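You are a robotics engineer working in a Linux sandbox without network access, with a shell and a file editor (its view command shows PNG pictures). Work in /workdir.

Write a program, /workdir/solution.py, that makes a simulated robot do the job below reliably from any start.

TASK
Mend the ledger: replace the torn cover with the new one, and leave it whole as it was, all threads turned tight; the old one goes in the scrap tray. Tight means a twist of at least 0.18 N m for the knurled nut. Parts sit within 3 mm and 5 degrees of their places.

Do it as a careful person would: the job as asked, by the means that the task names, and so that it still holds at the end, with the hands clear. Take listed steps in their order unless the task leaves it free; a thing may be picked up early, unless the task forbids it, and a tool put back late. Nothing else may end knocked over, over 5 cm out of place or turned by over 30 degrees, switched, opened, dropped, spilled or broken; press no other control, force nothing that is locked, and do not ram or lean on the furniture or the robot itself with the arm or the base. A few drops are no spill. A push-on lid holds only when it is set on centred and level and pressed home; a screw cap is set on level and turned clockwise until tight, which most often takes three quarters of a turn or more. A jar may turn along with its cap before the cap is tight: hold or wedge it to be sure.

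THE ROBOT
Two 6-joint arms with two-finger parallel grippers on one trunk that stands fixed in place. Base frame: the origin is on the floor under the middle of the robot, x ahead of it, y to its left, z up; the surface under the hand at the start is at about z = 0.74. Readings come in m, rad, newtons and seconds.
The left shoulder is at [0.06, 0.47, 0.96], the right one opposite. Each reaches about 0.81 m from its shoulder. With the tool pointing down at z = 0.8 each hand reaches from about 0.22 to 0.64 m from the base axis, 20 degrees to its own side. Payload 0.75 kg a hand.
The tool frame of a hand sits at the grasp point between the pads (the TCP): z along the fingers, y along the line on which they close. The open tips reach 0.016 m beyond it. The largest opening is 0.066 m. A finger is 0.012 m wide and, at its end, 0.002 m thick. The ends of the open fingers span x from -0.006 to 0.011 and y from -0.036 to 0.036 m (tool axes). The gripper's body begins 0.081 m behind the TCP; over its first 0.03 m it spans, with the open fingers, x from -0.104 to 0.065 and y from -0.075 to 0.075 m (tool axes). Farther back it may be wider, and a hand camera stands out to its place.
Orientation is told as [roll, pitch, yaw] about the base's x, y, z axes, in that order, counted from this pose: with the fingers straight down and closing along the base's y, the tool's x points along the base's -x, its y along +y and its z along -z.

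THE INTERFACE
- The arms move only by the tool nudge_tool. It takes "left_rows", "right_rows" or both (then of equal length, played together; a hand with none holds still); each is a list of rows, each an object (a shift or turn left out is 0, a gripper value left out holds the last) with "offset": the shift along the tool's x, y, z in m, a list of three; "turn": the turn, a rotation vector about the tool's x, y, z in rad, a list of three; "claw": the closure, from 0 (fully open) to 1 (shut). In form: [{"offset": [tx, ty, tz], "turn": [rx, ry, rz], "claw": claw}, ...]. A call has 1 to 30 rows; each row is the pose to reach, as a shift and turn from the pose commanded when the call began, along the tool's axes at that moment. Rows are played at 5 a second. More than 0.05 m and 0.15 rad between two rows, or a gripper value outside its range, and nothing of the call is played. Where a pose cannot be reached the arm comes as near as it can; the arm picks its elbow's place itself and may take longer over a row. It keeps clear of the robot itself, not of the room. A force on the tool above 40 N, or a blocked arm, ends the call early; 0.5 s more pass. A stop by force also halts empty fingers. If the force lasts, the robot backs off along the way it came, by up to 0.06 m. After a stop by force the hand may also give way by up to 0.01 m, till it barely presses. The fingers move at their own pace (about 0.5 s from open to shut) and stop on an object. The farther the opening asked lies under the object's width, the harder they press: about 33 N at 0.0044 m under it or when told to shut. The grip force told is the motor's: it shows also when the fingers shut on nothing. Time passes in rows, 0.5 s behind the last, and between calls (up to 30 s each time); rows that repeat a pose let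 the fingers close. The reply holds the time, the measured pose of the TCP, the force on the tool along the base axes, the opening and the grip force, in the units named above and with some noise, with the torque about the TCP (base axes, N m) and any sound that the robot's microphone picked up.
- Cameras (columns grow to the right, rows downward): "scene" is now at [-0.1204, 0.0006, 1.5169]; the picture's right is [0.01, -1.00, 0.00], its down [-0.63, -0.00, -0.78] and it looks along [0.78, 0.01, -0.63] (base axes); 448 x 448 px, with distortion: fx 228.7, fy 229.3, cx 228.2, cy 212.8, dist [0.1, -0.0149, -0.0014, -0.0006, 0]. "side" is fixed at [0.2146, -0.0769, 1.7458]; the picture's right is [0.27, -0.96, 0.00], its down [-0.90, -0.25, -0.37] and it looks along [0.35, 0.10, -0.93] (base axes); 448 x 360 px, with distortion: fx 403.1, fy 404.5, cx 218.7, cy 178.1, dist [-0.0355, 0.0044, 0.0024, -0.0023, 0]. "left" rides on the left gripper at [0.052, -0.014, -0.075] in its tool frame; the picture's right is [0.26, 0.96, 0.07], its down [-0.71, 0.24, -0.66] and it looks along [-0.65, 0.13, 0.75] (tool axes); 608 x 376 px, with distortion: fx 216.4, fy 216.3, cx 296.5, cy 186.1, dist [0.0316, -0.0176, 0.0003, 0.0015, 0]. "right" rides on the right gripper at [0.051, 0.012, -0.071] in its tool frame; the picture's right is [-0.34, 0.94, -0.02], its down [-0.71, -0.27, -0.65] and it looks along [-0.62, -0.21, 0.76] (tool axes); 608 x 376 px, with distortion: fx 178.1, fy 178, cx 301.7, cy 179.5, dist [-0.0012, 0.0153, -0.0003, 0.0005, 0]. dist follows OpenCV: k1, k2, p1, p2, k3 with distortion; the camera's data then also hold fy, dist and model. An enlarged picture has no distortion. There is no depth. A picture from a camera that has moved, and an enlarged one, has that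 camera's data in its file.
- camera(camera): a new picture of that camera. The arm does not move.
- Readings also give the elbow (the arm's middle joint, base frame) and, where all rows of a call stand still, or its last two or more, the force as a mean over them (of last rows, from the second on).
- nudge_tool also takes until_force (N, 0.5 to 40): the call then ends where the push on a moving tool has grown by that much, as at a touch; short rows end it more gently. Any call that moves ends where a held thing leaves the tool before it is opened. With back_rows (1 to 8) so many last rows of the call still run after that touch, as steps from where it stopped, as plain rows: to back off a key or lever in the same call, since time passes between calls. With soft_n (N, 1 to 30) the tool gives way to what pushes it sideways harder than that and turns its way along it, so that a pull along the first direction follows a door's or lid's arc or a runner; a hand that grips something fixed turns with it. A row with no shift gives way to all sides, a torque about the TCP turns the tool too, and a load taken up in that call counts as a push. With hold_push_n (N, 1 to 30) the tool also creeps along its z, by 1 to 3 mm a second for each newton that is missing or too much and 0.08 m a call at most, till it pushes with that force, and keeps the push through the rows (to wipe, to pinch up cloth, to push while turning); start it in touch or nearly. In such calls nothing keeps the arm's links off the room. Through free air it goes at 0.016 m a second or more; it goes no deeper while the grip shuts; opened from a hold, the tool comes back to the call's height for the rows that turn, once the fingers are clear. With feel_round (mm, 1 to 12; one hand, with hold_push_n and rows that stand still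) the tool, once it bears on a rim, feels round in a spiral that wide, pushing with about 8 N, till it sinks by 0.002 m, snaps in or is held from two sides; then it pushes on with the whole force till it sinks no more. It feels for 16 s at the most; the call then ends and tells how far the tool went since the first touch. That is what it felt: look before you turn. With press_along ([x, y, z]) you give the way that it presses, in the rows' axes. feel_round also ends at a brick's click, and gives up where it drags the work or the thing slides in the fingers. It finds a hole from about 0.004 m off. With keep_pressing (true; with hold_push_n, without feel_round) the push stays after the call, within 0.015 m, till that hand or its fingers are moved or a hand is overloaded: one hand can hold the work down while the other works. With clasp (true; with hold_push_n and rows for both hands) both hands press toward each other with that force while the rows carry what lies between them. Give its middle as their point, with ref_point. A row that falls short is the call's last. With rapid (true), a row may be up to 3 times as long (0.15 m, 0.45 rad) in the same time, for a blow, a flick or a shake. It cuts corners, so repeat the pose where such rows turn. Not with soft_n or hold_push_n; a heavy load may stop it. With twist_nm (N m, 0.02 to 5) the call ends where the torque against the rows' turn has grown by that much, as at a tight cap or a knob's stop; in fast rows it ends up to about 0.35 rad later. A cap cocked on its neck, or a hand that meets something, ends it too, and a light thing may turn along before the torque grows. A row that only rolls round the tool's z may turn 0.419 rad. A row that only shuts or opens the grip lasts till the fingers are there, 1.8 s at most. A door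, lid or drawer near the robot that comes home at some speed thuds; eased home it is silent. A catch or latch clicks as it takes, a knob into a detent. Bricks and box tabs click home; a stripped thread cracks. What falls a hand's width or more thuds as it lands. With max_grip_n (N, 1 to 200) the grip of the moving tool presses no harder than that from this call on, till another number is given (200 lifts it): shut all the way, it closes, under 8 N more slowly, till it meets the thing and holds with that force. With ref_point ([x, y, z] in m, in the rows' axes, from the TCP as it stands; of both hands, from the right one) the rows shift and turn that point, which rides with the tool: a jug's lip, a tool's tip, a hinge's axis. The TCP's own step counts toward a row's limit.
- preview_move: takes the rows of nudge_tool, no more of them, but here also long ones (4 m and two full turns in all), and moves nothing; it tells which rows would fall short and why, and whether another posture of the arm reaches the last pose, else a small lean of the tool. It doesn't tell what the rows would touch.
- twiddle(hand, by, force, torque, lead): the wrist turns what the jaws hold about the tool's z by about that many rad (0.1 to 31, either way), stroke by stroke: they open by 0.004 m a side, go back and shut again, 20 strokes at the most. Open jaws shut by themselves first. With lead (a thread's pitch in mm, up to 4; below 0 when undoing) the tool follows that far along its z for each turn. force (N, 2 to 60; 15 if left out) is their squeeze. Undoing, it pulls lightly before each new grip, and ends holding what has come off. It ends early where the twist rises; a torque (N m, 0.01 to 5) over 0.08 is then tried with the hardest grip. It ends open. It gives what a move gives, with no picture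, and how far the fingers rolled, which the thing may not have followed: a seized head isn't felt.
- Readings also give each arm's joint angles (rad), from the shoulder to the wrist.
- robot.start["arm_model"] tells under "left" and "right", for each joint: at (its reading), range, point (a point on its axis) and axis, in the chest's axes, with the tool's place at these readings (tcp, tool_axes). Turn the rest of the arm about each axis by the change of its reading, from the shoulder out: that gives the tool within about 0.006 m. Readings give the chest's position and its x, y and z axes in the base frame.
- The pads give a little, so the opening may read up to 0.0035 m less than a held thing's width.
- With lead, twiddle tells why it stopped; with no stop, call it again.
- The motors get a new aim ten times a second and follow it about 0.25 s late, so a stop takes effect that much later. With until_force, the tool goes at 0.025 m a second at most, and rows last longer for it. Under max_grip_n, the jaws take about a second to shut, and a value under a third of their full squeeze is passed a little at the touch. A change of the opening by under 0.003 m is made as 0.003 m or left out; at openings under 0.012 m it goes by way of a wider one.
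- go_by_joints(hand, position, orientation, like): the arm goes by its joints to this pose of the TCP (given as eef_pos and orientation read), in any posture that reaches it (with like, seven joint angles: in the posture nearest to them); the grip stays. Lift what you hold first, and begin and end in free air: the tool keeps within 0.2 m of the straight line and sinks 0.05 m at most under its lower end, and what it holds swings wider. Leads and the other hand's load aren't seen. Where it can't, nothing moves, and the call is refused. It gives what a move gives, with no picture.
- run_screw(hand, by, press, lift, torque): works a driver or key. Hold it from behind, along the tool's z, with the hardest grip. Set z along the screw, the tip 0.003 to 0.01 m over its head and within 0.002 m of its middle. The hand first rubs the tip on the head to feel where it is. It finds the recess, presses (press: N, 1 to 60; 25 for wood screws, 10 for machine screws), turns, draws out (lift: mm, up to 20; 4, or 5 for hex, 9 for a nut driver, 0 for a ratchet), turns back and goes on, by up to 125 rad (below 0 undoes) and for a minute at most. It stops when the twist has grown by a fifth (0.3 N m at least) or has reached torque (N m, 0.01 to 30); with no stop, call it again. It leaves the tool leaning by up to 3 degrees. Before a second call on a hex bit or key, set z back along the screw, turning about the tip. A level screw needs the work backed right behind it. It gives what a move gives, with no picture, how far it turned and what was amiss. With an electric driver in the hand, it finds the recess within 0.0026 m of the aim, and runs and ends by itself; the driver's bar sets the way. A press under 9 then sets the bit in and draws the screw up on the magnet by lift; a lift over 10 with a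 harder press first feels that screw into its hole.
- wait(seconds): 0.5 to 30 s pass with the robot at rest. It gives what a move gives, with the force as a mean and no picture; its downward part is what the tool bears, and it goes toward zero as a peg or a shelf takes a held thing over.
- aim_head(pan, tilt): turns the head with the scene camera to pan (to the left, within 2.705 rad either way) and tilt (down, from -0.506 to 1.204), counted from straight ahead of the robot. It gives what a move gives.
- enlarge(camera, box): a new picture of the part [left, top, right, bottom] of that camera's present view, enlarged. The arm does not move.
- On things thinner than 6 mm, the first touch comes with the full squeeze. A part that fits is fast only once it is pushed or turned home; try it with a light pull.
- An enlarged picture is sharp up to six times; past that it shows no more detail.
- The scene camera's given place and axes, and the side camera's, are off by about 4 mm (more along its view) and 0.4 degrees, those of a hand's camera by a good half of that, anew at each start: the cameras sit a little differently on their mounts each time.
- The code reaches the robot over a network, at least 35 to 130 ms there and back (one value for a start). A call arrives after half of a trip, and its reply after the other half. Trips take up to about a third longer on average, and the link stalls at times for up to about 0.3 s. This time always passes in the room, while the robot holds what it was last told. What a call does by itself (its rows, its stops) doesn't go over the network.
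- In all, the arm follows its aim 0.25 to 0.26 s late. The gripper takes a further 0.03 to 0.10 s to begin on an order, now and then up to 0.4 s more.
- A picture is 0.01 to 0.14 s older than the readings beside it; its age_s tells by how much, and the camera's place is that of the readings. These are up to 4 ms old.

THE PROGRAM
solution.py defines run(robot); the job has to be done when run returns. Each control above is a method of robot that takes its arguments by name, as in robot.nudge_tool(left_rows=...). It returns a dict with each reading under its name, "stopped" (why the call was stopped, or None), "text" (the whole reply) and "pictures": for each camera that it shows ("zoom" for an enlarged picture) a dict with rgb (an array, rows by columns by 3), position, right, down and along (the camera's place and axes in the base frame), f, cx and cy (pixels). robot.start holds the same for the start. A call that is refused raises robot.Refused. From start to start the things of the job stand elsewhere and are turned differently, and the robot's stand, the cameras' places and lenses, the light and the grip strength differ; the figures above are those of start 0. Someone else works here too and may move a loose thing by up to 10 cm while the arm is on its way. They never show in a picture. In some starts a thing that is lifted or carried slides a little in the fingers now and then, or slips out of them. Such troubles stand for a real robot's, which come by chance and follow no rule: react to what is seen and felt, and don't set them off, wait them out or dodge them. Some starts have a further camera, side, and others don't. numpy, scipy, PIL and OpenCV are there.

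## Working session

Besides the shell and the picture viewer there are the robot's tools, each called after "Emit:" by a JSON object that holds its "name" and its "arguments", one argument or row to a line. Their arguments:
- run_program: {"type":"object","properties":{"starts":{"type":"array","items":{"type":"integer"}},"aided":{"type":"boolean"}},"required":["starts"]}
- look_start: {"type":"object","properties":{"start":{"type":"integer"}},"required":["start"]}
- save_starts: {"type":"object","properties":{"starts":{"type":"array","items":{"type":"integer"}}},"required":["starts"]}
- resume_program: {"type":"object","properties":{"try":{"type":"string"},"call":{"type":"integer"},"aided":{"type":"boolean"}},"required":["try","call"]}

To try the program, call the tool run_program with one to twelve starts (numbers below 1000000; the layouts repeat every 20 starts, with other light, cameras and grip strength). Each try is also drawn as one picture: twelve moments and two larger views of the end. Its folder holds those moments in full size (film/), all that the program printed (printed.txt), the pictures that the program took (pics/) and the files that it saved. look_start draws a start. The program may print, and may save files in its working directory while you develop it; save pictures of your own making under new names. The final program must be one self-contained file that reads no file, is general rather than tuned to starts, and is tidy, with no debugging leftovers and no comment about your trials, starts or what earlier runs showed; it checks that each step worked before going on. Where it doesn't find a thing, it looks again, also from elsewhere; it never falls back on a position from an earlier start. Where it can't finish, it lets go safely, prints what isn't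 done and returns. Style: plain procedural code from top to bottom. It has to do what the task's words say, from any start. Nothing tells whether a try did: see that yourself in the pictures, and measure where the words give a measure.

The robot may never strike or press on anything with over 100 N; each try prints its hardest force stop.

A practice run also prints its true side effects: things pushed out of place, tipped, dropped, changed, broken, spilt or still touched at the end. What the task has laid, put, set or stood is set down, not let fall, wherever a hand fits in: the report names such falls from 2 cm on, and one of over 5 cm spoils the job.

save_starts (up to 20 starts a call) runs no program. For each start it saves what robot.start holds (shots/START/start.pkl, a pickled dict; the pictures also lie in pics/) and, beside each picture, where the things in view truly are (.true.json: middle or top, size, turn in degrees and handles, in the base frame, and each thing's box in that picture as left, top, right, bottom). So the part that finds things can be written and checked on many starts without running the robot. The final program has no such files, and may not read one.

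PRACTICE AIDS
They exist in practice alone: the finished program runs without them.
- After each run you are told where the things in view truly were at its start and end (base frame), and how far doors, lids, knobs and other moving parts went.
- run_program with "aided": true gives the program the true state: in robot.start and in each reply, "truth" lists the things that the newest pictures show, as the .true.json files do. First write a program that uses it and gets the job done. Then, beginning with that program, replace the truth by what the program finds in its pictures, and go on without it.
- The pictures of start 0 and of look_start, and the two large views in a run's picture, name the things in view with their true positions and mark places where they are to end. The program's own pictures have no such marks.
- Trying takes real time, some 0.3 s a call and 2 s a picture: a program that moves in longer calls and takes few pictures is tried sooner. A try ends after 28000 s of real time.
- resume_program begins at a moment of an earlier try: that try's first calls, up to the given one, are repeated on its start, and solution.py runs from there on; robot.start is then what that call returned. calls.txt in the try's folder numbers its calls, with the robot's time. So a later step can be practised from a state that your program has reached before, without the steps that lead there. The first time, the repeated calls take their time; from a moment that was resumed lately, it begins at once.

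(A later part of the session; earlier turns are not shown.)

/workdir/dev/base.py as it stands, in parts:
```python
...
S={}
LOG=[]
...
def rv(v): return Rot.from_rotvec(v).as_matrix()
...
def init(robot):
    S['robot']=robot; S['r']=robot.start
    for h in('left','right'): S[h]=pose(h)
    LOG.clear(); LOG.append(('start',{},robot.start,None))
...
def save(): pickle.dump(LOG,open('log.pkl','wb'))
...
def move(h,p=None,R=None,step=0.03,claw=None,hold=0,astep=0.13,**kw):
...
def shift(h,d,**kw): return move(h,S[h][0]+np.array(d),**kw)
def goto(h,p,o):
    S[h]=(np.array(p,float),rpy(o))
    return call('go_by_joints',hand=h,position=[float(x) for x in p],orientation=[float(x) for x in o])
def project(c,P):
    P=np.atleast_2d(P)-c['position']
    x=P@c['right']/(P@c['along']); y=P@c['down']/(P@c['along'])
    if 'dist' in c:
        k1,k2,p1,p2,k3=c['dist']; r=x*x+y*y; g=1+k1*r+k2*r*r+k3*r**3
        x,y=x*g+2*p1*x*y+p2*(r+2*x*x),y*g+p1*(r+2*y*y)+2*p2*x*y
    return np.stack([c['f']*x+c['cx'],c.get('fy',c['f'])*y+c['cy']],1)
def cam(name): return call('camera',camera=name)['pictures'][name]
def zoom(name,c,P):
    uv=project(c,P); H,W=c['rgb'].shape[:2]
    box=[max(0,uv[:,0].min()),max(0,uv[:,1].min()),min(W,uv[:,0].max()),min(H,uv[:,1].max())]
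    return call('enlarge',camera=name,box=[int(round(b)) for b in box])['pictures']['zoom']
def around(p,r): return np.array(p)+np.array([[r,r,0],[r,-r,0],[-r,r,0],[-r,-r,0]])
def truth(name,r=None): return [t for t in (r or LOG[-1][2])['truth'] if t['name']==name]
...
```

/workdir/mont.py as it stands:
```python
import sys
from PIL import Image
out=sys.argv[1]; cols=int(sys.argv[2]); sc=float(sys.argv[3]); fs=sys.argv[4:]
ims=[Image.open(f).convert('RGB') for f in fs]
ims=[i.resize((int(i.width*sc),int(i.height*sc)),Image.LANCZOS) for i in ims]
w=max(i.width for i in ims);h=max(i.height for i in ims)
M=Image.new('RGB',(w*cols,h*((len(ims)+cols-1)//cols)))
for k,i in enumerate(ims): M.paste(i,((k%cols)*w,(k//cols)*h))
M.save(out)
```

Emit:
{"name": "run_program", "arguments": {
  "starts": [0,1,2,3,4,5,6,7,8,9],
  "aided": true
}}

```text
start 0: the program ran to its end; ended at 5 s after 9 calls; force stops 0; side effects: none; picture: runs/004_start0/film.png
truly, at the start (base frame, m): back board middle [0.547, -0.125, 0.772], turned -79.0 degrees; page section middle [0.547, -0.127, 0.751], turned -79.0 degrees; page section middle [0.547, -0.127, 0.76], turned -79.0 degrees; page section middle [0.547, -0.126, 0.77], turned -79.0 degrees; new cover middle [0.577, -0.276, 0.748], turned -85.0 degrees; knurled nut middle [0.495, -0.201, 0.801], turned -79.0 degrees; knurled nut middle [0.623, -0.177, 0.802], turned -144.0 degrees; torn cover middle [0.547, -0.125, 0.783], turned -79.0 degrees; scrap tray top [0.544, 0.266, 0.743], turned -95.0 degrees
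truly, at the end (base frame, m): back board middle [0.547, -0.125, 0.772], turned -79.0 degrees; page section middle [0.547, -0.127, 0.751], turned -79.0 degrees; page section middle [0.547, -0.127, 0.76], turned -79.0 degrees; page section middle [0.547, -0.126, 0.77], turned -79.0 degrees; new cover middle [0.577, -0.276, 0.748], turned -85.0 degrees; knurled nut middle [0.495, -0.201, 0.801], turned -79.0 degrees; knurled nut middle [0.623, -0.177, 0.802], turned -144.0 degrees; torn cover middle [0.547, -0.125, 0.783], turned -79.0 degrees; scrap tray top [0.544, 0.266, 0.743], turned -95.0 degrees; guide card middle [0.465, 0.54, 0.795], turned -90.0 degrees; guide card middle [0.465, 0.577, 0.795], turned -90.0 degrees; guide card middle [0.465, 0.615, 0.795], turned -90.0 degrees; guide card middle [0.465, 0.652, 0.795], turned -90.0 degrees; guide card middle [0.465, 0.69, 0.795], turned -90.0 degrees; guide stand middle [0.465, 0.654, 0.753], turned -90.0 degrees; guide card middle [0.465, 0.727, 0.795], turned -90.0 degrees
1  t 2.2 p [0.2805 0.5189 1.0373] err [ 0.5 -1.1 -2.7] rot [-0.4   0.92 -0.23] F [6.3, -0.4, 3.3] M [-0.06, 0.12, 0.13] w 0.0659 0.1
2  t 3.7 p [ 0.2813 -0.5195  1.0372] err [ 1.3  0.5 -2.8] rot [0.17 0.97 0.11] F [5.6, -0.6, 3.0] M [0.04, 0.1, -0.05] w 0.0659 0.0
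dict_keys([])

start 1: the program ran to its end; ended at 6 s after 9 calls; force stops 0; side effects: none; picture: runs/004_start1/film.png
truly, at the start (base frame, m): back board middle [0.448, -0.148, 0.781], turned -113.0 degrees; page section middle [0.448, -0.15, 0.76], turned -113.0 degrees; page section middle [0.448, -0.15, 0.77], turned -113.0 degrees; page section middle [0.448, -0.149, 0.779], turned -113.0 degrees; new cover middle [0.499, -0.337, 0.757], turned -84.0 degrees; knurled nut middle [0.361, -0.184, 0.812], turned -163.0 degrees; knurled nut middle [0.483, -0.236, 0.813], turned 130.0 degrees; torn cover middle [0.448, -0.148, 0.793], turned -113.0 degrees; scrap tray top [0.491, 0.244, 0.752], turned -102.0 degrees; scrap tray middle [0.491, 0.244, 0.766], turned -102.0 degrees
truly, at the end (base frame, m): back board middle [0.448, -0.148, 0.781], turned -113.0 degrees; page section middle [0.448, -0.15, 0.76], turned -113.0 degrees; page section middle [0.448, -0.15, 0.77], turned -113.0 degrees; page section middle [0.448, -0.149, 0.779], turned -113.0 degrees; new cover middle [0.499, -0.337, 0.757], turned -84.0 degrees; knurled nut middle [0.361, -0.184, 0.812], turned -163.0 degrees; knurled nut middle [0.483, -0.236, 0.813], turned 130.0 degrees; torn cover middle [0.448, -0.148, 0.793], turned -113.0 degrees; scrap tray top [0.491, 0.244, 0.752], turned -102.0 degrees; guide card middle [0.426, 0.557, 0.798], turned -96.0 degrees; guide card middle [0.43, 0.591, 0.798], turned -96.0 degrees; guide card middle [0.433, 0.624, 0.798], turned -96.0 degrees; guide card middle [0.437, 0.657, 0.798], turned -96.0 degrees; guide card middle [0.441, 0.69, 0.798], turned -96.0 degrees; partition middle [0.477, -0.712, 0.831],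 turned -96.0 degrees; guide stand middle [0.437, 0.658, 0.761], turned -96.0 degrees
1  t 2.4 p [0.2815 0.519  1.0373] err [ 1.5 -1.  -2.7] rot [-0.29  0.8  -0.11] F [6.6, 0.0, 3.9] M [-0.12, 0.08, 0.1] w 0.066 0.2
2  t 4.2 p [ 0.2806 -0.5185  1.0368] err [ 0.6  1.5 -3.2] rot [0.17 0.97 0.06] F [6.5, 0.5, 2.5] M [0.04, 0.1, -0.12] w 0.066 0.1
dict_keys([])

start 2: the program ran to its end; ended at 6 s after 9 calls; force stops 0; side effects: none; picture: runs/004_start2/film.png
truly, at the start (base frame, m): back board middle [0.519, -0.246, 0.779], turned -79.0 degrees; page section middle [0.519, -0.248, 0.759], turned -79.0 degrees; page section middle [0.519, -0.248, 0.769], turned -79.0 degrees; new cover middle [0.616, -0.31, 0.755], turned -102.0 degrees; knurled nut middle [0.469, -0.321, 0.806], turned -79.0 degrees; knurled nut middle [0.593, -0.297, 0.807], turned 30.0 degrees; torn cover middle [0.519, -0.246, 0.79], turned -79.0 degrees; scrap tray top [0.484, 0.165, 0.751], turned -66.0 degrees; scrap tray middle [0.484, 0.165, 0.765], turned -66.0 degrees; grooved shelf middle [0.45, -0.675, 0.767], turned -102.0 degrees; partition middle [0.626, -0.646, 0.831], turned -89.0 degrees; partition middle [0.673, -0.645, 0.831], turned -89.0 degrees
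truly, at the end (base frame, m): back board middle [0.519, -0.246, 0.779], turned -79.0 degrees; page section middle [0.519, -0.248, 0.759], turned -79.0 degrees; page section middle [0.519, -0.248, 0.769], turned -79.0 degrees; page section middle [0.519, -0.248, 0.778], turned -79.0 degrees; new cover middle [0.616, -0.31, 0.755], turned -102.0 degrees; knurled nut middle [0.469, -0.321, 0.806], turned -79.0 degrees; knurled nut middle [0.593, -0.297, 0.807], turned 30.0 degrees; torn cover middle [0.519, -0.246, 0.79], turned -79.0 degrees; scrap tray top [0.484, 0.165, 0.751], turned -66.0 degrees; guide card middle [0.405, 0.602, 0.796], turned -89.0 degrees; guide card middle [0.404, 0.636, 0.796], turned -89.0 degrees; guide card middle [0.403, 0.669, 0.796], turned -89.0 degrees; guide card middle [0.403, 0.702, 0.796], turned -89.0 degrees; guide card middle [0.402, 0.736, 0.796], turned -89.0 degrees; guide stand middle [0.403, 0.704, 0.759], turned -89.0 degrees; grooved shelf middle [0.45, -0.675, 0.767], turned -102.0 degrees
1  t 2.2 p [0.2807 0.5198 1.0369] err [ 0.7 -0.2 -3.1] rot [ 0.    0.92 -0.11] F [7.4, -0.3, 3.0] M [0.09, 0.17, 0.09] w 0.066 0.0
2  t 3.6 p [ 0.2816 -0.5187  1.0369] err [ 1.6  1.3 -3.1] rot [ 0.12  0.69 -0.12] F [7.9, -0.5, 3.1] M [0.04, -0.14, -0.1] w 0.066 0.0
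dict_keys([])

start 3: the program ran to its end; ended at 5 s after 9 calls; force stops 0; side effects: none; picture: runs/004_start3/film.png
truly, at the start (base frame, m): back board middle [0.493, -0.123, 0.775], turned -76.0 degrees; page section middle [0.494, -0.125, 0.754], turned -76.0 degrees; page section middle [0.494, -0.125, 0.763], turned -76.0 degrees; new cover middle [0.497, -0.22, 0.749], turned -69.0 degrees; knurled nut middle [0.446, -0.203, 0.802], turned -76.0 degrees; knurled nut middle [0.573, -0.172, 0.802], turned -76.0 degrees; torn cover middle [0.493, -0.123, 0.786], turned -76.0 degrees; scrap tray top [0.462, 0.215, 0.745], turned -71.0 degrees; scrap tray middle [0.462, 0.215, 0.758], turned -71.0 degrees
truly, at the end (base frame, m): back board middle [0.493, -0.123, 0.775], turned -76.0 degrees; page section middle [0.494, -0.125, 0.754], turned -76.0 degrees; page section middle [0.494, -0.125, 0.763], turned -76.0 degrees; page section middle [0.494, -0.125, 0.773], turned -76.0 degrees; new cover middle [0.497, -0.22, 0.749], turned -69.0 degrees; knurled nut middle [0.446, -0.203, 0.802], turned -76.0 degrees; knurled nut middle [0.573, -0.172, 0.802], turned -76.0 degrees; torn cover middle [0.493, -0.123, 0.786], turned -76.0 degrees; scrap tray top [0.462, 0.215, 0.745], turned -71.0 degrees; guide card middle [0.332, 0.578, 0.794], turned -84.0 degrees; guide card middle [0.328, 0.613, 0.794], turned -84.0 degrees; guide card middle [0.324, 0.649, 0.794], turned -84.0 degrees; guide card middle [0.32, 0.685, 0.794], turned -84.0 degrees; guide card middle [0.316, 0.72, 0.794], turned -84.0 degrees; guide stand middle [0.32, 0.686, 0.754], turned -84.0 degrees; guide card middle [0.312, 0.756, 0.794], turned -84.0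 degrees
1  t 2.2 p [0.2805 0.519  1.0369] err [ 0.5 -1.  -3.1] rot [-0.11  1.03 -0.29] F [6.8, -0.6, 3.7] M [0.1, 0.15, 0.07] w 0.0659 0.0
2  t 4.0 p [ 0.2812 -0.5187  1.037 ] err [ 1.2  1.3 -3. ] rot [0.23 0.92 0.11] F [6.2, -0.3, 4.0] M [0.05, 0.07, -0.1] w 0.0659 0.0
dict_keys([])

start 4: the program ran to its end; ended at 6 s after 9 calls; force stops 0; side effects: none; picture: runs/004_start4/film.png
truly, at the start (base frame, m): back board middle [0.414, -0.066, 0.775], turned -82.0 degrees; page section middle [0.415, -0.067, 0.756], turned -82.0 degrees; page section middle [0.415, -0.067, 0.765], turned -82.0 degrees; new cover middle [0.452, -0.14, 0.751], turned -73.0 degrees; knurled nut middle [0.362, -0.135, 0.803], turned -74.0 degrees; knurled nut middle [0.483, -0.119, 0.803], turned -148.0 degrees; torn cover middle [0.414, -0.066, 0.786], turned -82.0 degrees; scrap tray top [0.434, 0.426, 0.748], turned -62.0 degrees; scrap tray middle [0.434, 0.426, 0.762], turned -62.0 degrees
truly, at the end (base frame, m): back board middle [0.414, -0.066, 0.775], turned -82.0 degrees; page section middle [0.415, -0.067, 0.756], turned -82.0 degrees; page section middle [0.415, -0.067, 0.765], turned -82.0 degrees; page section middle [0.415, -0.067, 0.773], turned -82.0 degrees; new cover middle [0.452, -0.14, 0.751], turned -73.0 degrees; knurled nut middle [0.362, -0.135, 0.803], turned -74.0 degrees; knurled nut middle [0.483, -0.119, 0.803], turned -148.0 degrees; torn cover middle [0.414, -0.066, 0.786], turned -82.0 degrees; scrap tray top [0.434, 0.426, 0.748], turned -62.0 degrees; guide card middle [0.32, 0.692, 0.795], turned -84.0 degrees; guide card middle [0.316, 0.726, 0.795], turned -84.0 degrees; scrap tray middle [0.434, 0.426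, 0.762], turned -62.0 degrees; guide card middle [0.313, 0.761, 0.795], turned -84.0 degrees; grooved shelf middle [0.469, -0.602, 0.764], turned -82.0 degrees; guide card middle [0.309, 0.795, 0.795], turned -84.0 degrees; guide stand middle [0.309, 0.797, 0.756], turned -84.0 degrees
1  t 2.0 p [0.2804 0.519  1.0369] err [ 0.4 -1.  -3.1] rot [-0.11  1.2  -0.11] F [7.3, -0.3, 3.3] M [0.08, 0.15, 0.14] w 0.066 0.1
2  t 4.0 p [ 0.2807 -0.5195  1.0367] err [ 0.7  0.5 -3.3] rot [ 0.23  0.92 -0.12] F [5.5, -0.5, 3.7] M [0.05, 0.1, -0.09] w 0.066 0.2
dict_keys([])

start 5: the program ran to its end; ended at 5 s after 9 calls; force stops 0; side effects: none; picture: runs/004_start5/film.png
truly, at the start (base frame, m): back board middle [0.462, -0.11, 0.765], turned -84.0 degrees; page section middle [0.462, -0.111, 0.744], turned -84.0 degrees; page section middle [0.462, -0.111, 0.754], turned -84.0 degrees; page section middle [0.462, -0.111, 0.763], turned -84.0 degrees; new cover middle [0.495, -0.151, 0.74], turned -89.0 degrees; knurled nut middle [0.405, -0.181, 0.794], turned 179.0 degrees; knurled nut middle [0.532, -0.168, 0.792], turned -84.0 degrees; torn cover middle [0.462, -0.11, 0.776], turned -84.0 degrees; scrap tray top [0.462, 0.22, 0.736], turned -72.0 degrees; scrap tray middle [0.462, 0.22, 0.75], turned -72.0 degrees
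truly, at the end (base frame, m): back board middle [0.462, -0.11, 0.765], turned -84.0 degrees; page section middle [0.462, -0.111, 0.744], turned -84.0 degrees; page section middle [0.462, -0.111, 0.754], turned -84.0 degrees; page section middle [0.462, -0.111, 0.763], turned -84.0 degrees; new cover middle [0.495, -0.151, 0.74], turned -89.0 degrees; knurled nut middle [0.405, -0.181, 0.794], turned 179.0 degrees; knurled nut middle [0.532, -0.168, 0.792], turned -84.0 degrees; torn cover middle [0.462, -0.11, 0.776], turned -84.0 degrees; scrap tray top [0.462, 0.22, 0.736], turned -72.0 degrees; guide card middle [0.356, 0.624, 0.786], turned -84.0 degrees; guide card middle [0.352, 0.661, 0.786], turned -84.0 degrees; guide card middle [0.348, 0.698, 0.786], turned -84.0 degrees; guide card middle [0.345, 0.734, 0.786], turned -84.0 degrees; guide card middle [0.341, 0.771, 0.786], turned -84.0 degrees; guide stand middle [0.345, 0.736, 0.745], turned -84.0 degrees; guide card middle [0.337, 0.808, 0.786], turned -84.0 degrees
1  t 2.2 p [0.281  0.5186 1.0363] err [ 1.  -1.4 -3.7] rot [-0.11  0.69 -0.11] F [7.5, -0.5, 3.0] M [0.0, 0.07, 0.14] w 0.066 0.0
2  t 3.8 p [ 0.2806 -0.5192  1.0371] err [ 0.6  0.8 -2.9] rot [-0.    1.09  0.11] F [6.6, 0.4, 3.7] M [-0.03, 0.16, -0.09] w 0.066 0.1
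dict_keys([])

start 6: the program ran to its end; ended at 5 s after 9 calls; force stops 0; side effects: none; picture: runs/004_start6/film.png
truly, at the start (base frame, m): back board middle [0.437, -0.03, 0.778], turned -74.0 degrees; page section middle [0.438, -0.032, 0.758], turned -74.0 degrees; page section middle [0.438, -0.032, 0.767], turned -74.0 degrees; page section middle [0.438, -0.031, 0.776], turned -74.0 degrees; new cover middle [0.434, -0.175, 0.755], turned -75.0 degrees; knurled nut middle [0.395, -0.107, 0.807], turned -34.0 degrees; knurled nut middle [0.514, -0.073, 0.806], turned 74.0 degrees; torn cover middle [0.437, -0.03, 0.789], turned -74.0 degrees; scrap tray top [0.567, 0.321, 0.751], turned -100.0 degrees; scrap tray middle [0.567, 0.321, 0.764], turned -100.0 degrees
truly, at the end (base frame, m): back board middle [0.437, -0.03, 0.778], turned -74.0 degrees; page section middle [0.438, -0.032, 0.758], turned -74.0 degrees; page section middle [0.438, -0.032, 0.767], turned -74.0 degrees; page section middle [0.438, -0.031, 0.776], turned -74.0 degrees; new cover middle [0.434, -0.175, 0.755], turned -75.0 degrees; knurled nut middle [0.395, -0.107, 0.807], turned -34.0 degrees; knurled nut middle [0.514, -0.073, 0.806], turned 74.0 degrees; torn cover middle [0.437, -0.03, 0.789], turned -74.0 degrees; scrap tray top [0.567, 0.321, 0.751], turned -100.0 degrees; guide card middle [0.445, 0.643, 0.804], turned -95.0 degrees; guide card middle [0.448, 0.682, 0.804], turned -95.0 degrees; partition middle [0.527, -0.61, 0.829], turned -95.0 degrees; grooved shelf middle [0.352, -0.702, 0.768], turned -102.0 degrees; guide card middle [0.451, 0.721, 0.804], turned -95.0 degrees; partition middle [0.572, -0.615, 0.829], turned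 -95.0 degrees; guide card middle [0.455, 0.759, 0.804], turned -95.0 degrees
1  t 2.0 p [0.2806 0.5189 1.0369] err [ 0.6 -1.1 -3.1] rot [-0.29  0.8  -0.11] F [6.2, -0.7, 4.5] M [-0.06, 0.08, 0.12] w 0.0661 0.0
2  t 3.8 p [ 0.2808 -0.5189  1.0367] err [ 0.8  1.1 -3.3] rot [0.29 0.92 0.11] F [6.4, -0.8, 2.9] M [0.04, 0.06, -0.13] w 0.0661 0.0
dict_keys([])

start 7: the program ran to its end; ended at 5 s after 9 calls; force stops 0; side effects: none; picture: runs/004_start7/film.png
truly, at the start (base frame, m): back board middle [0.436, -0.129, 0.759], turned -78.0 degrees; page section middle [0.437, -0.131, 0.739], turned -78.0 degrees; page section middle [0.437, -0.131, 0.748], turned -78.0 degrees; page section middle [0.437, -0.131, 0.757], turned -78.0 degrees; new cover middle [0.456, -0.306, 0.738], turned -81.0 degrees; knurled nut middle [0.387, -0.206, 0.787], turned -146.0 degrees; knurled nut middle [0.512, -0.179, 0.786], turned 20.0 degrees; torn cover middle [0.436, -0.129, 0.77], turned -78.0 degrees; scrap tray top [0.489, 0.216, 0.734], turned -89.0 degrees; scrap tray middle [0.489, 0.216, 0.746], turned -89.0 degrees; guide card middle [0.414, 0.466, 0.786], turned -93.0 degrees
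truly, at the end (base frame, m): back board middle [0.436, -0.129, 0.759], turned -78.0 degrees; page section middle [0.437, -0.131, 0.739], turned -78.0 degrees; page section middle [0.437, -0.131, 0.748], turned -78.0 degrees; page section middle [0.437, -0.131, 0.757], turned -78.0 degrees; new cover middle [0.456, -0.306, 0.738], turned -81.0 degrees; knurled nut middle [0.387, -0.206, 0.787], turned -146.0 degrees; knurled nut middle [0.512, -0.179, 0.786], turned 20.0 degrees; torn cover middle [0.436, -0.129, 0.77], turned -78.0 degrees; scrap tray top [0.489, 0.216, 0.734], turned -89.0 degrees; guide card middle [0.419, 0.542, 0.786], turned -93.0 degrees; guide card middle [0.416, 0.504, 0.786], turned -93.0 degrees; guide card middle [0.414, 0.466, 0.786], turned -93.0 degrees; guide card middle [0.421, 0.579, 0.786], turned -93.0 degrees; guide card middle [0.423, 0.617, 0.786], turned -93.0 degrees; guide card middle [0.426, 0.655, 0.786], turned -93.0 degrees; guide stand middle [0.421, 0.579, 0.744], turned -93.0 degrees
1  t 2.1 p [0.2815 0.5188 1.0368] err [ 1.5 -1.2 -3.2] rot [-0.12  0.92  0.12] F [6.7, -1.4, 2.4] M [0.08, -0.11, 0.12] w 0.066 0.0
2  t 3.6 p [ 0.2811 -0.5195  1.0368] err [ 1.1  0.5 -3.2] rot [-0.    0.69  0.11] F [5.5, 0.1, 3.5] M [-0.1, -0.1, -0.11] w 0.066 0.1
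dict_keys([])

start 8: the program ran to its end; ended at 5 s after 9 calls; force stops 0; side effects: none; picture: runs/004_start8/film.png
truly, at the start (base frame, m): back board middle [0.427, -0.06, 0.763], turned -82.0 degrees; page section middle [0.428, -0.062, 0.743], turned -82.0 degrees; page section middle [0.428, -0.062, 0.752], turned -82.0 degrees; new cover middle [0.532, -0.136, 0.739], turned -73.0 degrees; knurled nut middle [0.372, -0.134, 0.793], turned -82.0 degrees; knurled nut middle [0.502, -0.115, 0.794], turned 54.0 degrees; torn cover middle [0.427, -0.059, 0.775], turned -82.0 degrees; scrap tray top [0.417, 0.276, 0.734], turned -77.0 degrees; scrap tray middle [0.417, 0.276, 0.746], turned -77.0 degrees
truly, at the end (base frame, m): back board middle [0.427, -0.06, 0.763], turned -82.0 degrees; page section middle [0.428, -0.062, 0.743], turned -82.0 degrees; page section middle [0.428, -0.062, 0.752], turned -82.0 degrees; page section middle [0.428, -0.061, 0.761], turned -82.0 degrees; new cover middle [0.532, -0.136, 0.739], turned -73.0 degrees; knurled nut middle [0.372, -0.134, 0.793], turned -82.0 degrees; knurled nut middle [0.502, -0.115, 0.794], turned 54.0 degrees; torn cover middle [0.427, -0.059, 0.775], turned -82.0 degrees; scrap tray top [0.417, 0.276, 0.734], turned -77.0 degrees; guide card middle [0.306, 0.67, 0.783], turned -87.0 degrees; guide card middle [0.303, 0.706, 0.783], turned -87.0 degrees; guide card middle [0.301, 0.742, 0.783], turned -87.0 degrees; grooved shelf middle [0.416, -0.647, 0.751], turned -87.0 degrees; guide card middle [0.299, 0.777, 0.783], turned -87.0 degrees; partition middle [0.573, -0.565, 0.812], turned -87.0 degrees; guide card middle [0.297, 0.813, 0.783], turned -87.0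 degrees
1  t 2.0 p [0.2807 0.5186 1.0365] err [ 0.7 -1.4 -3.5] rot [ 0.    1.09 -0.11] F [6.5, -0.3, 3.0] M [-0.04, 0.13, 0.08] w 0.066 0.1
2  t 4.0 p [ 0.2806 -0.5189  1.0366] err [ 0.6  1.1 -3.4] rot [ 0.4   0.97 -0.  ] F [7.5, 0.5, 3.4] M [0.06, 0.12, -0.13] w 0.066 0.0
dict_keys([])

start 9: the program ran to its end; ended at 6 s after 9 calls; force stops 0; side effects: none; picture: runs/004_start9/film.png
truly, at the start (base frame, m): back board middle [0.47, -0.127, 0.763], turned -96.0 degrees; page section middle [0.47, -0.128, 0.744], turned -96.0 degrees; page section middle [0.47, -0.128, 0.753], turned -96.0 degrees; new cover middle [0.445, -0.33, 0.743], turned -79.0 degrees; knurled nut middle [0.403, -0.183, 0.789], turned -96.0 degrees; knurled nut middle [0.525, -0.195, 0.789], turned -96.0 degrees; torn cover middle [0.47, -0.127, 0.774], turned -96.0 degrees; scrap tray top [0.535, 0.224, 0.739], turned -70.0 degrees; scrap tray middle [0.535, 0.224, 0.752], turned -70.0 degrees
truly, at the end (base frame, m): back board middle [0.47, -0.127, 0.763], turned -96.0 degrees; page section middle [0.47, -0.128, 0.744], turned -96.0 degrees; page section middle [0.47, -0.128, 0.753], turned -96.0 degrees; page section middle [0.47, -0.128, 0.761], turned -96.0 degrees; new cover middle [0.445, -0.33, 0.743], turned -79.0 degrees; knurled nut middle [0.403, -0.183, 0.789], turned -96.0 degrees; knurled nut middle [0.525, -0.195, 0.789], turned -96.0 degrees; torn cover middle [0.47, -0.127, 0.774], turned -96.0 degrees; scrap tray top [0.535, 0.224, 0.739], turned -70.0 degrees; guide card middle [0.412, 0.599, 0.793], turned -89.0 degrees; guide card middle [0.412, 0.638, 0.793], turned -89.0 degrees; guide card middle [0.411, 0.677, 0.793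], turned -89.0 degrees; guide card middle [0.41, 0.716, 0.793], turned -89.0 degrees; guide card middle [0.409, 0.755, 0.793], turned -89.0 degrees; guide stand middle [0.41, 0.716, 0.749], turned -89.0 degrees; grooved shelf middle [0.45, -0.712, 0.754], turned -98.0 degrees
1  t 2.1 p [0.2804 0.5189 1.0368] err [ 0.4 -1.1 -3.2] rot [ 0.    0.92 -0.23] F [6.3, 0.8, 3.6] M [0.08, 0.16, 0.09] w 0.066 0.1
2  t 3.9 p [ 0.2816 -0.5189  1.037 ] err [ 1.6  1.1 -3. ] rot [ 0.11  0.8  -0.  ] F [7.0, -0.2, 2.6] M [0.02, -0.14, -0.14] w 0.066 0.1
dict_keys([])
```

```bash
cd /workdir; ls runs; ls runs/*_start7 runs/*_start7/pics
```

```text
002_start0
004_start0
004_start1
004_start2
004_start3
004_start4
004_start5
004_start6
004_start7
004_start8
004_start9
runs/004_start7:
calls.txt
film
film.png
log.pkl
pics
printed.txt
solution.py

runs/004_start7/pics:
000_left.json
000_left.png
000_right.json
000_right.png
000_scene.json
000_scene.png
000_side.json
000_side.png
004_scene.json
004_scene.png
005_zoom.json
005_zoom.png
006_zoom.json
006_zoom.png
007_zoom.json
007_zoom.png
008_zoom.json
008_zoom.png
009_zoom.json
009_zoom.png
```

```bash
cd /workdir && python3 mont.py pics/a.png 4 1.0 runs/004_start{2,3,4,5,8}/pics/005_zoom.png runs/004_start7/pics/00[6789]_zoom.png runs/004_start{2,4,5}/pics/006_zoom.png
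```

```text
Traceback (most recent call last):
  File "/workdir/mont.py", line 4, in <module>
    ims=[Image.open(f).convert('RGB') for f in fs]
         ~~~~~~~~~~^^^
FileNotFoundError: [Errno 2] No such file or directory: 'runs/004_start3/pics/005_zoom.png'
```

View /workdir/pics/a.png

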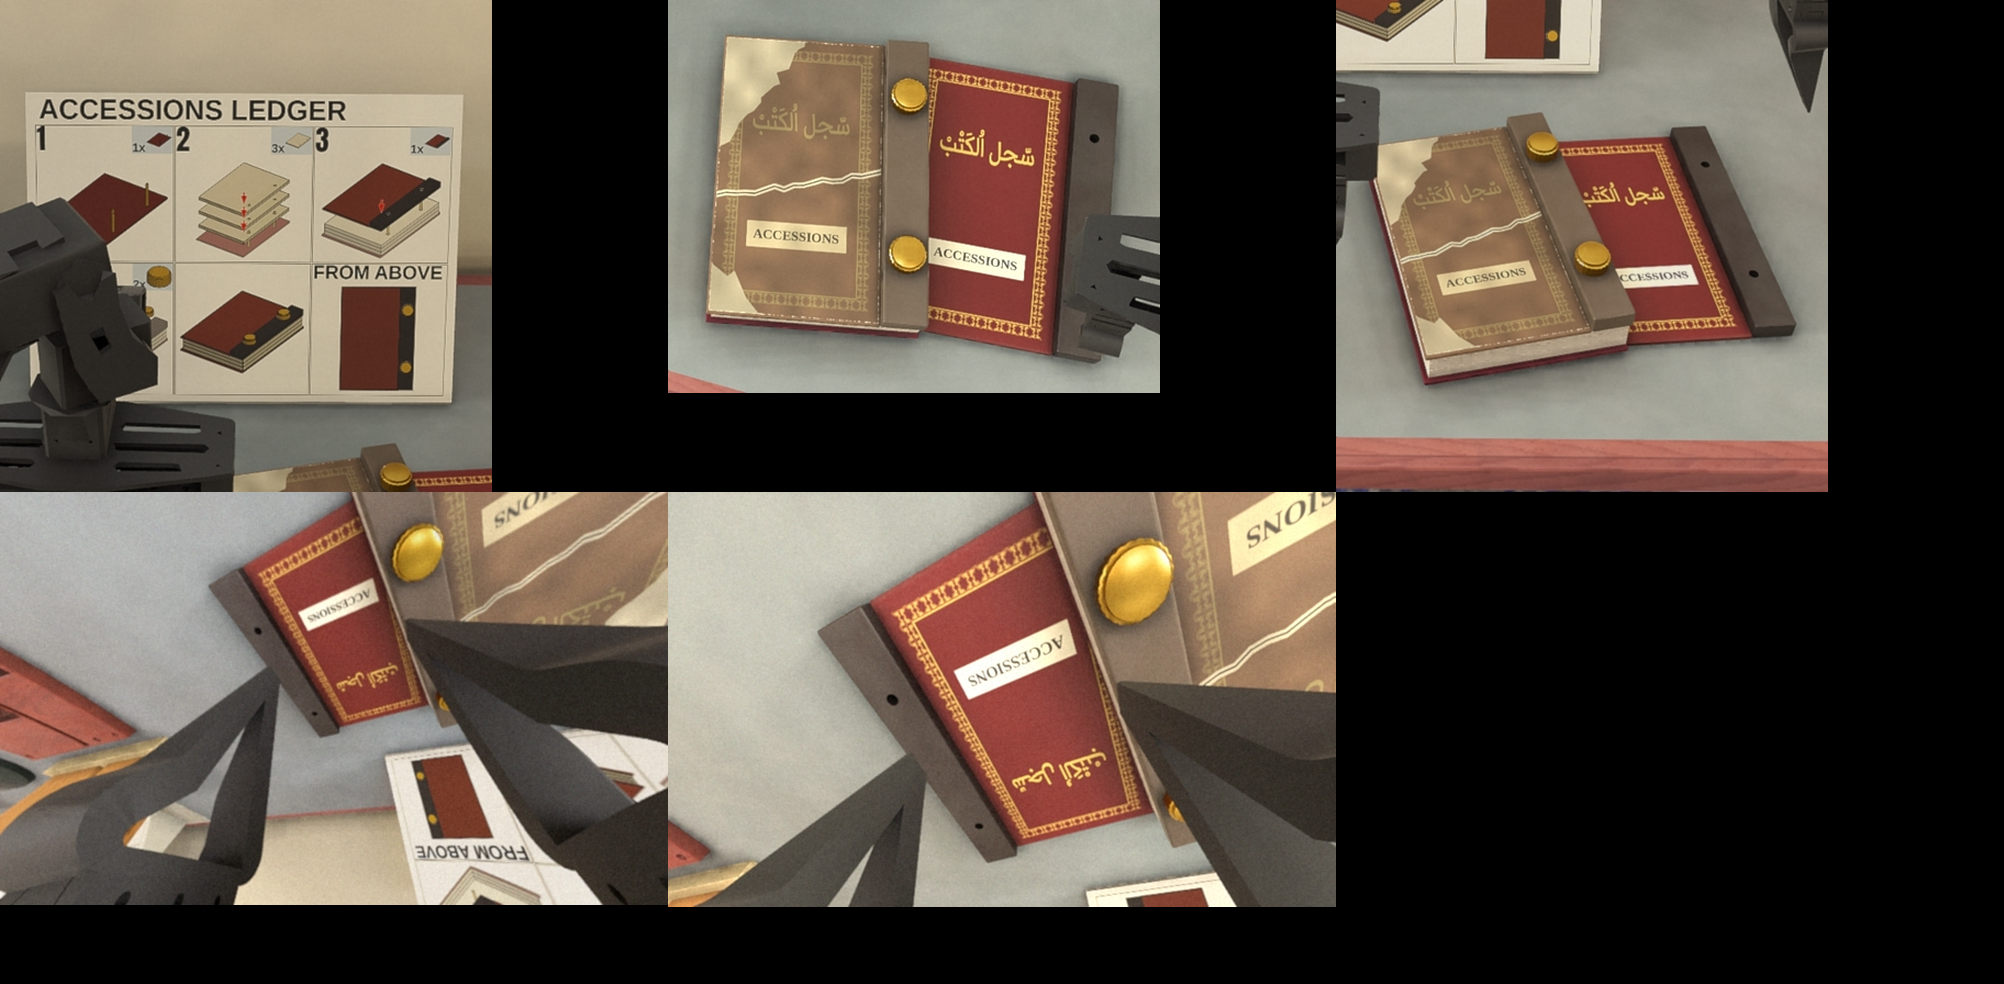

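```bash
cd /workdir && for d in runs/004*; do echo $d $(ls $d) : $(ls $d/pics | grep png); done; du -sh runs; df -h /workdir | tail -1
```

```text
runs/004_start0 calls.txt film film.png log.pkl pics printed.txt solution.py : 000_left.png 000_right.png 000_scene.png 000_side.png 004_scene.png 005_zoom.png 006_zoom.png 007_zoom.png 008_zoom.png 009_zoom.png
runs/004_start1 calls.txt film film.png log.pkl pics printed.txt solution.py : 000_left.png 000_right.png 000_scene.png 000_side.png 005_scene.png 006_zoom.png 007_zoom.png 008_zoom.png 009_zoom.png 010_zoom.png
runs/004_start2 calls.txt film film.png log.pkl pics printed.txt solution.py : 000_left.png 000_right.png 000_scene.png 000_side.png 004_scene.png 005_zoom.png 006_zoom.png 007_zoom.png 008_zoom.png 009_zoom.png
runs/004_start3 calls.txt film film.png log.pkl pics printed.txt solution.py : 000_left.png 000_right.png 000_scene.png 000_side.png 005_scene.png 006_zoom.png 007_zoom.png 008_zoom.png 009_zoom.png 010_zoom.png
runs/004_start4 calls.txt film film.png log.pkl pics printed.txt solution.py : 000_left.png 000_right.png 000_scene.png 000_side.png 005_scene.png 006_zoom.png 007_zoom.png 008_zoom.png 009_zoom.png 010_zoom.png
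runs/004_start5 calls.txt film film.png log.pkl pics printed.txt solution.py : 000_left.png 000_right.png 000_scene.png 000_side.png 004_scene.png 005_zoom.png 006_zoom.png 007_zoom.png 008_zoom.png 009_zoom.png
runs/004_start6 calls.txt film film.png log.pkl pics printed.txt solution.py : 000_left.png 000_right.png 000_scene.png 000_side.png 004_scene.png 005_zoom.png 006_zoom.png 007_zoom.png 008_zoom.png 009_zoom.png
runs/004_start7 calls.txt film film.png log.pkl pics printed.txt solution.py : 000_left.png 000_right.png 000_scene.png 000_side.png 004_scene.png 005_zoom.png 006_zoom.png 007_zoom.png 008_zoom.png 009_zoom.png
runs/004_start8 calls.txt film film.png log.pkl pics printed.txt solution.py : 000_left.png 000_right.png 000_scene.png 000_side.png 005_scene.png 006_zoom.png 007_zoom.png 008_zoom.png 009_zoom.png 010_zoom.png
runs/004_start9 calls.txt film film.png log.pkl pics printed.txt solution.py : 000_left.png 000_right.png 000_scene.png 000_side.png 005_scene.png 006_zoom.png 007_zoom.png 008_zoom.png 009_zoom.png 010_zoom.png
119M	runs
/dev/vda        252G  1.6G   80G   2% /
```

```bash
cd /workdir && cat > dev/off.py <<'EOF'
import sys,glob,os; sys.path.insert(0,'/workdir/dev')
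from base import *
from PIL import Image
def load(run,s=None):
    d=f'/workdir/runs/{run:03d}_start{s}' if s is not None else glob.glob(f'/workdir/runs/{run:03d}_*')[0]
    return pickle.load(open(d+'/log.pkl','rb'))
def pics(L): return [(i,k,p) for i,e in enumerate(L) if i for k,p in e[2]['pictures'].items()]
def mont(ims,cols,out='/workdir/pics/a.png',sc=1.):
    ims=[np.clip(i,0,255).astype(np.uint8) for i in ims]
    ims=[np.dstack([i]*3) if i.ndim==2 else i for i in ims]
    if sc!=1: ims=[cv2.resize(i,None,fx=sc,fy=sc,interpolation=cv2.INTER_AREA if sc<1 else cv2.INTER_CUBIC) for i in ims]
    h=max(i.shape[0] for i in ims);w=max(i.shape[1] for i in ims)
    M=np.zeros((h*((len(ims)+cols-1)//cols),w*cols,3),np.uint8)
    for k,i in enumerate(ims): M[k//cols*h:k//cols*h+i.shape[0],k%cols*w:k%cols*w+i.shape[1]]=i
    Image.fromarray(M).save(out)
def ortho(c,z,x0=0.2,x1=0.85,y0=-0.7,y1=0.7,res=0.002):
    X,Y=np.meshgrid(np.arange(x1,x0,-res),np.arange(y1,y0,-res),indexing='ij')
    uv=project(c,np.stack([X.ravel(),Y.ravel(),np.full(X.size,z)],1)).astype(np.float32).reshape(*X.shape,2)
    return cv2.remap(c['rgb'],uv[...,0],uv[...,1],cv2.INTER_CUBIC)
EOF
cd dev && python3 -c "
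from off import *
ims=[]
for s in (0,2,3,4,5,6,7,8):
    P=pics(load(4,s))
    o=ortho(P[0][2],0.745,res=0.0018)
    for k in (2,1):
        a=ortho(P[k][2],0.745,res=0.0018); m=cv2.erode((a.sum(2)>0).astype(np.uint8),np.ones((5,5)))>0; o[m]=a[m]
    for y in(0.47,-0.47): cv2.circle(o,(int((0.7-y)/0.0018),int((0.85-0.06)/0.0018)),int(0.59/0.0018),(0,255,0),1)
    ims.append(o)
mont(ims,2)
"
```

```text
(no output)
```

View /workdir/pics/a.png

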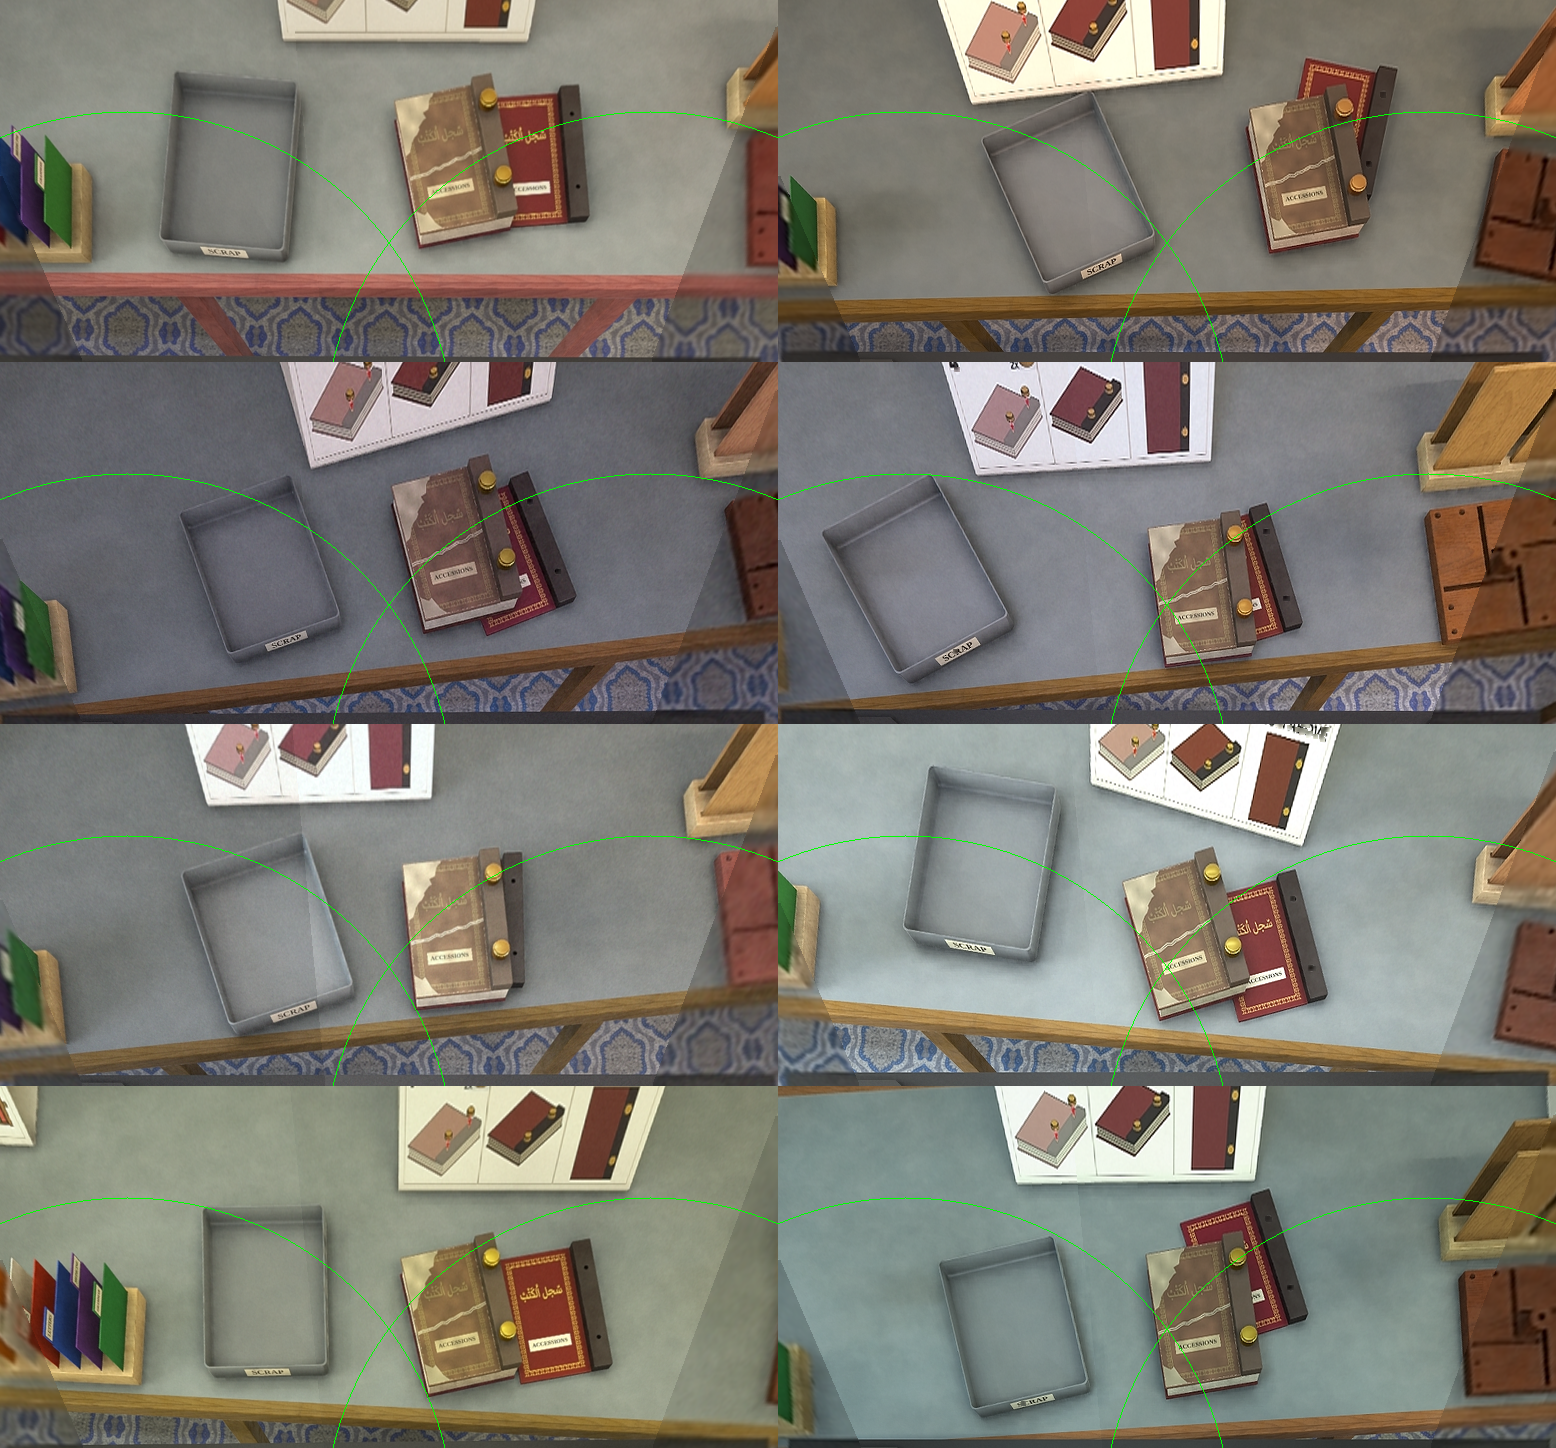

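```bash
cd /workdir && cat > dev/e2.py <<'EOF'
def run(robot):
    init(robot)
    goto('left',[0.28,0.52,1.04],[0,0,0])
    goto('right',[0.28,-0.6,1.04],[0,0,0])
    c=cam('side'); T=LOG[-1][2]
    for n in('torn cover','new cover'):
        p=np.array(truth(n,T)[0]['centre'])
        zoom('side',c,around(p,0.14))
        for dx in(-0.07,0,0.07): zoom('side',c,around(p+[dx,0,0],0.08))
    h='right'
    goto(h,[0.40,-0.32,0.83],[0,0,0]); cam(h)
    for ax in range(3):
        for sg in (1,1,1,1,1,-1,-1,-1,-1,-1,-1,-1,-1,1,1,1):
            d=np.zeros(3); d[ax]=sg*0.001
            shift(h,d); cam(h)
    for ax in range(3):
        for sg in (1,1,1,1,-1,-1,-1,-1,-1,-1,1,1):
            d=np.zeros(3); d[ax]=sg*0.008
            move(h,R=rv(d)@S[h][1]); cam(h)
    for p,o in [([0.40,-0.32,0.80],[0,0,0]),([0.40,-0.32,0.90],[0,0,0]),([0.45,-0.38,0.85],[0,0,1.2]),([0.45,-0.24,0.86],[0,0,-1.2]),([0.55,-0.33,0.85],[0,0,2.6]),([0.36,-0.3,0.86],[0,0.4,0]),([0.36,-0.3,0.86],[0.3,0,0]),([0.36,-0.3,0.86],[-0.3,0,0]),([0.36,-0.13,0.86],[0,0,0]),([0.33,-0.42,0.86],[0,0,0.5]),([0.6,-0.33,0.87],[0,0,2.8])]:
        goto(h,p,o); cam(h)
    save()
EOF
cat dev/base.py dev/e2.py > solution.py
```

```text
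(no output)
```

Emit:
{"name": "run_program", "arguments": {
  "starts": [7],
  "aided": true
}}

```text
start 7: the program ran to its end; ended at 102 s after 203 calls; force stops 0; side effects: none; picture: runs/005_start7/film.png
truly, at the start (base frame, m): back board middle [0.436, -0.129, 0.759], turned -78.0 degrees; page section middle [0.437, -0.131, 0.739], turned -78.0 degrees; page section middle [0.437, -0.131, 0.748], turned -78.0 degrees; page section middle [0.437, -0.131, 0.757], turned -78.0 degrees; new cover middle [0.456, -0.306, 0.738], turned -81.0 degrees; knurled nut middle [0.387, -0.206, 0.787], turned -146.0 degrees; knurled nut middle [0.512, -0.179, 0.786], turned 20.0 degrees; torn cover middle [0.436, -0.129, 0.77], turned -78.0 degrees; scrap tray top [0.489, 0.216, 0.734], turned -89.0 degrees; scrap tray middle [0.489, 0.216, 0.746], turned -89.0 degrees; guide card middle [0.414, 0.466, 0.786], turned -93.0 degrees
truly, at the end (base frame, m): back board middle [0.436, -0.129, 0.759], turned -78.0 degrees; page section middle [0.437, -0.131, 0.739], turned -78.0 degrees; page section middle [0.437, -0.131, 0.748], turned -78.0 degrees; page section middle [0.437, -0.131, 0.757], turned -78.0 degrees; new cover middle [0.456, -0.306, 0.738], turned -81.0 degrees; knurled nut middle [0.387, -0.206, 0.787], turned -146.0 degrees; knurled nut middle [0.512, -0.179, 0.786], turned 20.0 degrees; torn cover middle [0.436, -0.129, 0.77], turned -78.0 degrees; scrap tray top [0.489, 0.216, 0.734], turned -89.0 degrees; leaflet middle [0.782, -0.236, 0.863], turned -91.0 degrees; guide card middle [0.419, 0.542, 0.786], turned -93.0 degrees; guide card middle [0.416, 0.504, 0.786], turned -93.0 degrees; guide card middle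 [0.414, 0.466, 0.786], turned -93.0 degrees; guide card middle [0.421, 0.579, 0.786], turned -93.0 degrees; guide card middle [0.423, 0.617, 0.786], turned -93.0 degrees; guide card middle [0.426, 0.655, 0.786], turned -93.0 degrees
```

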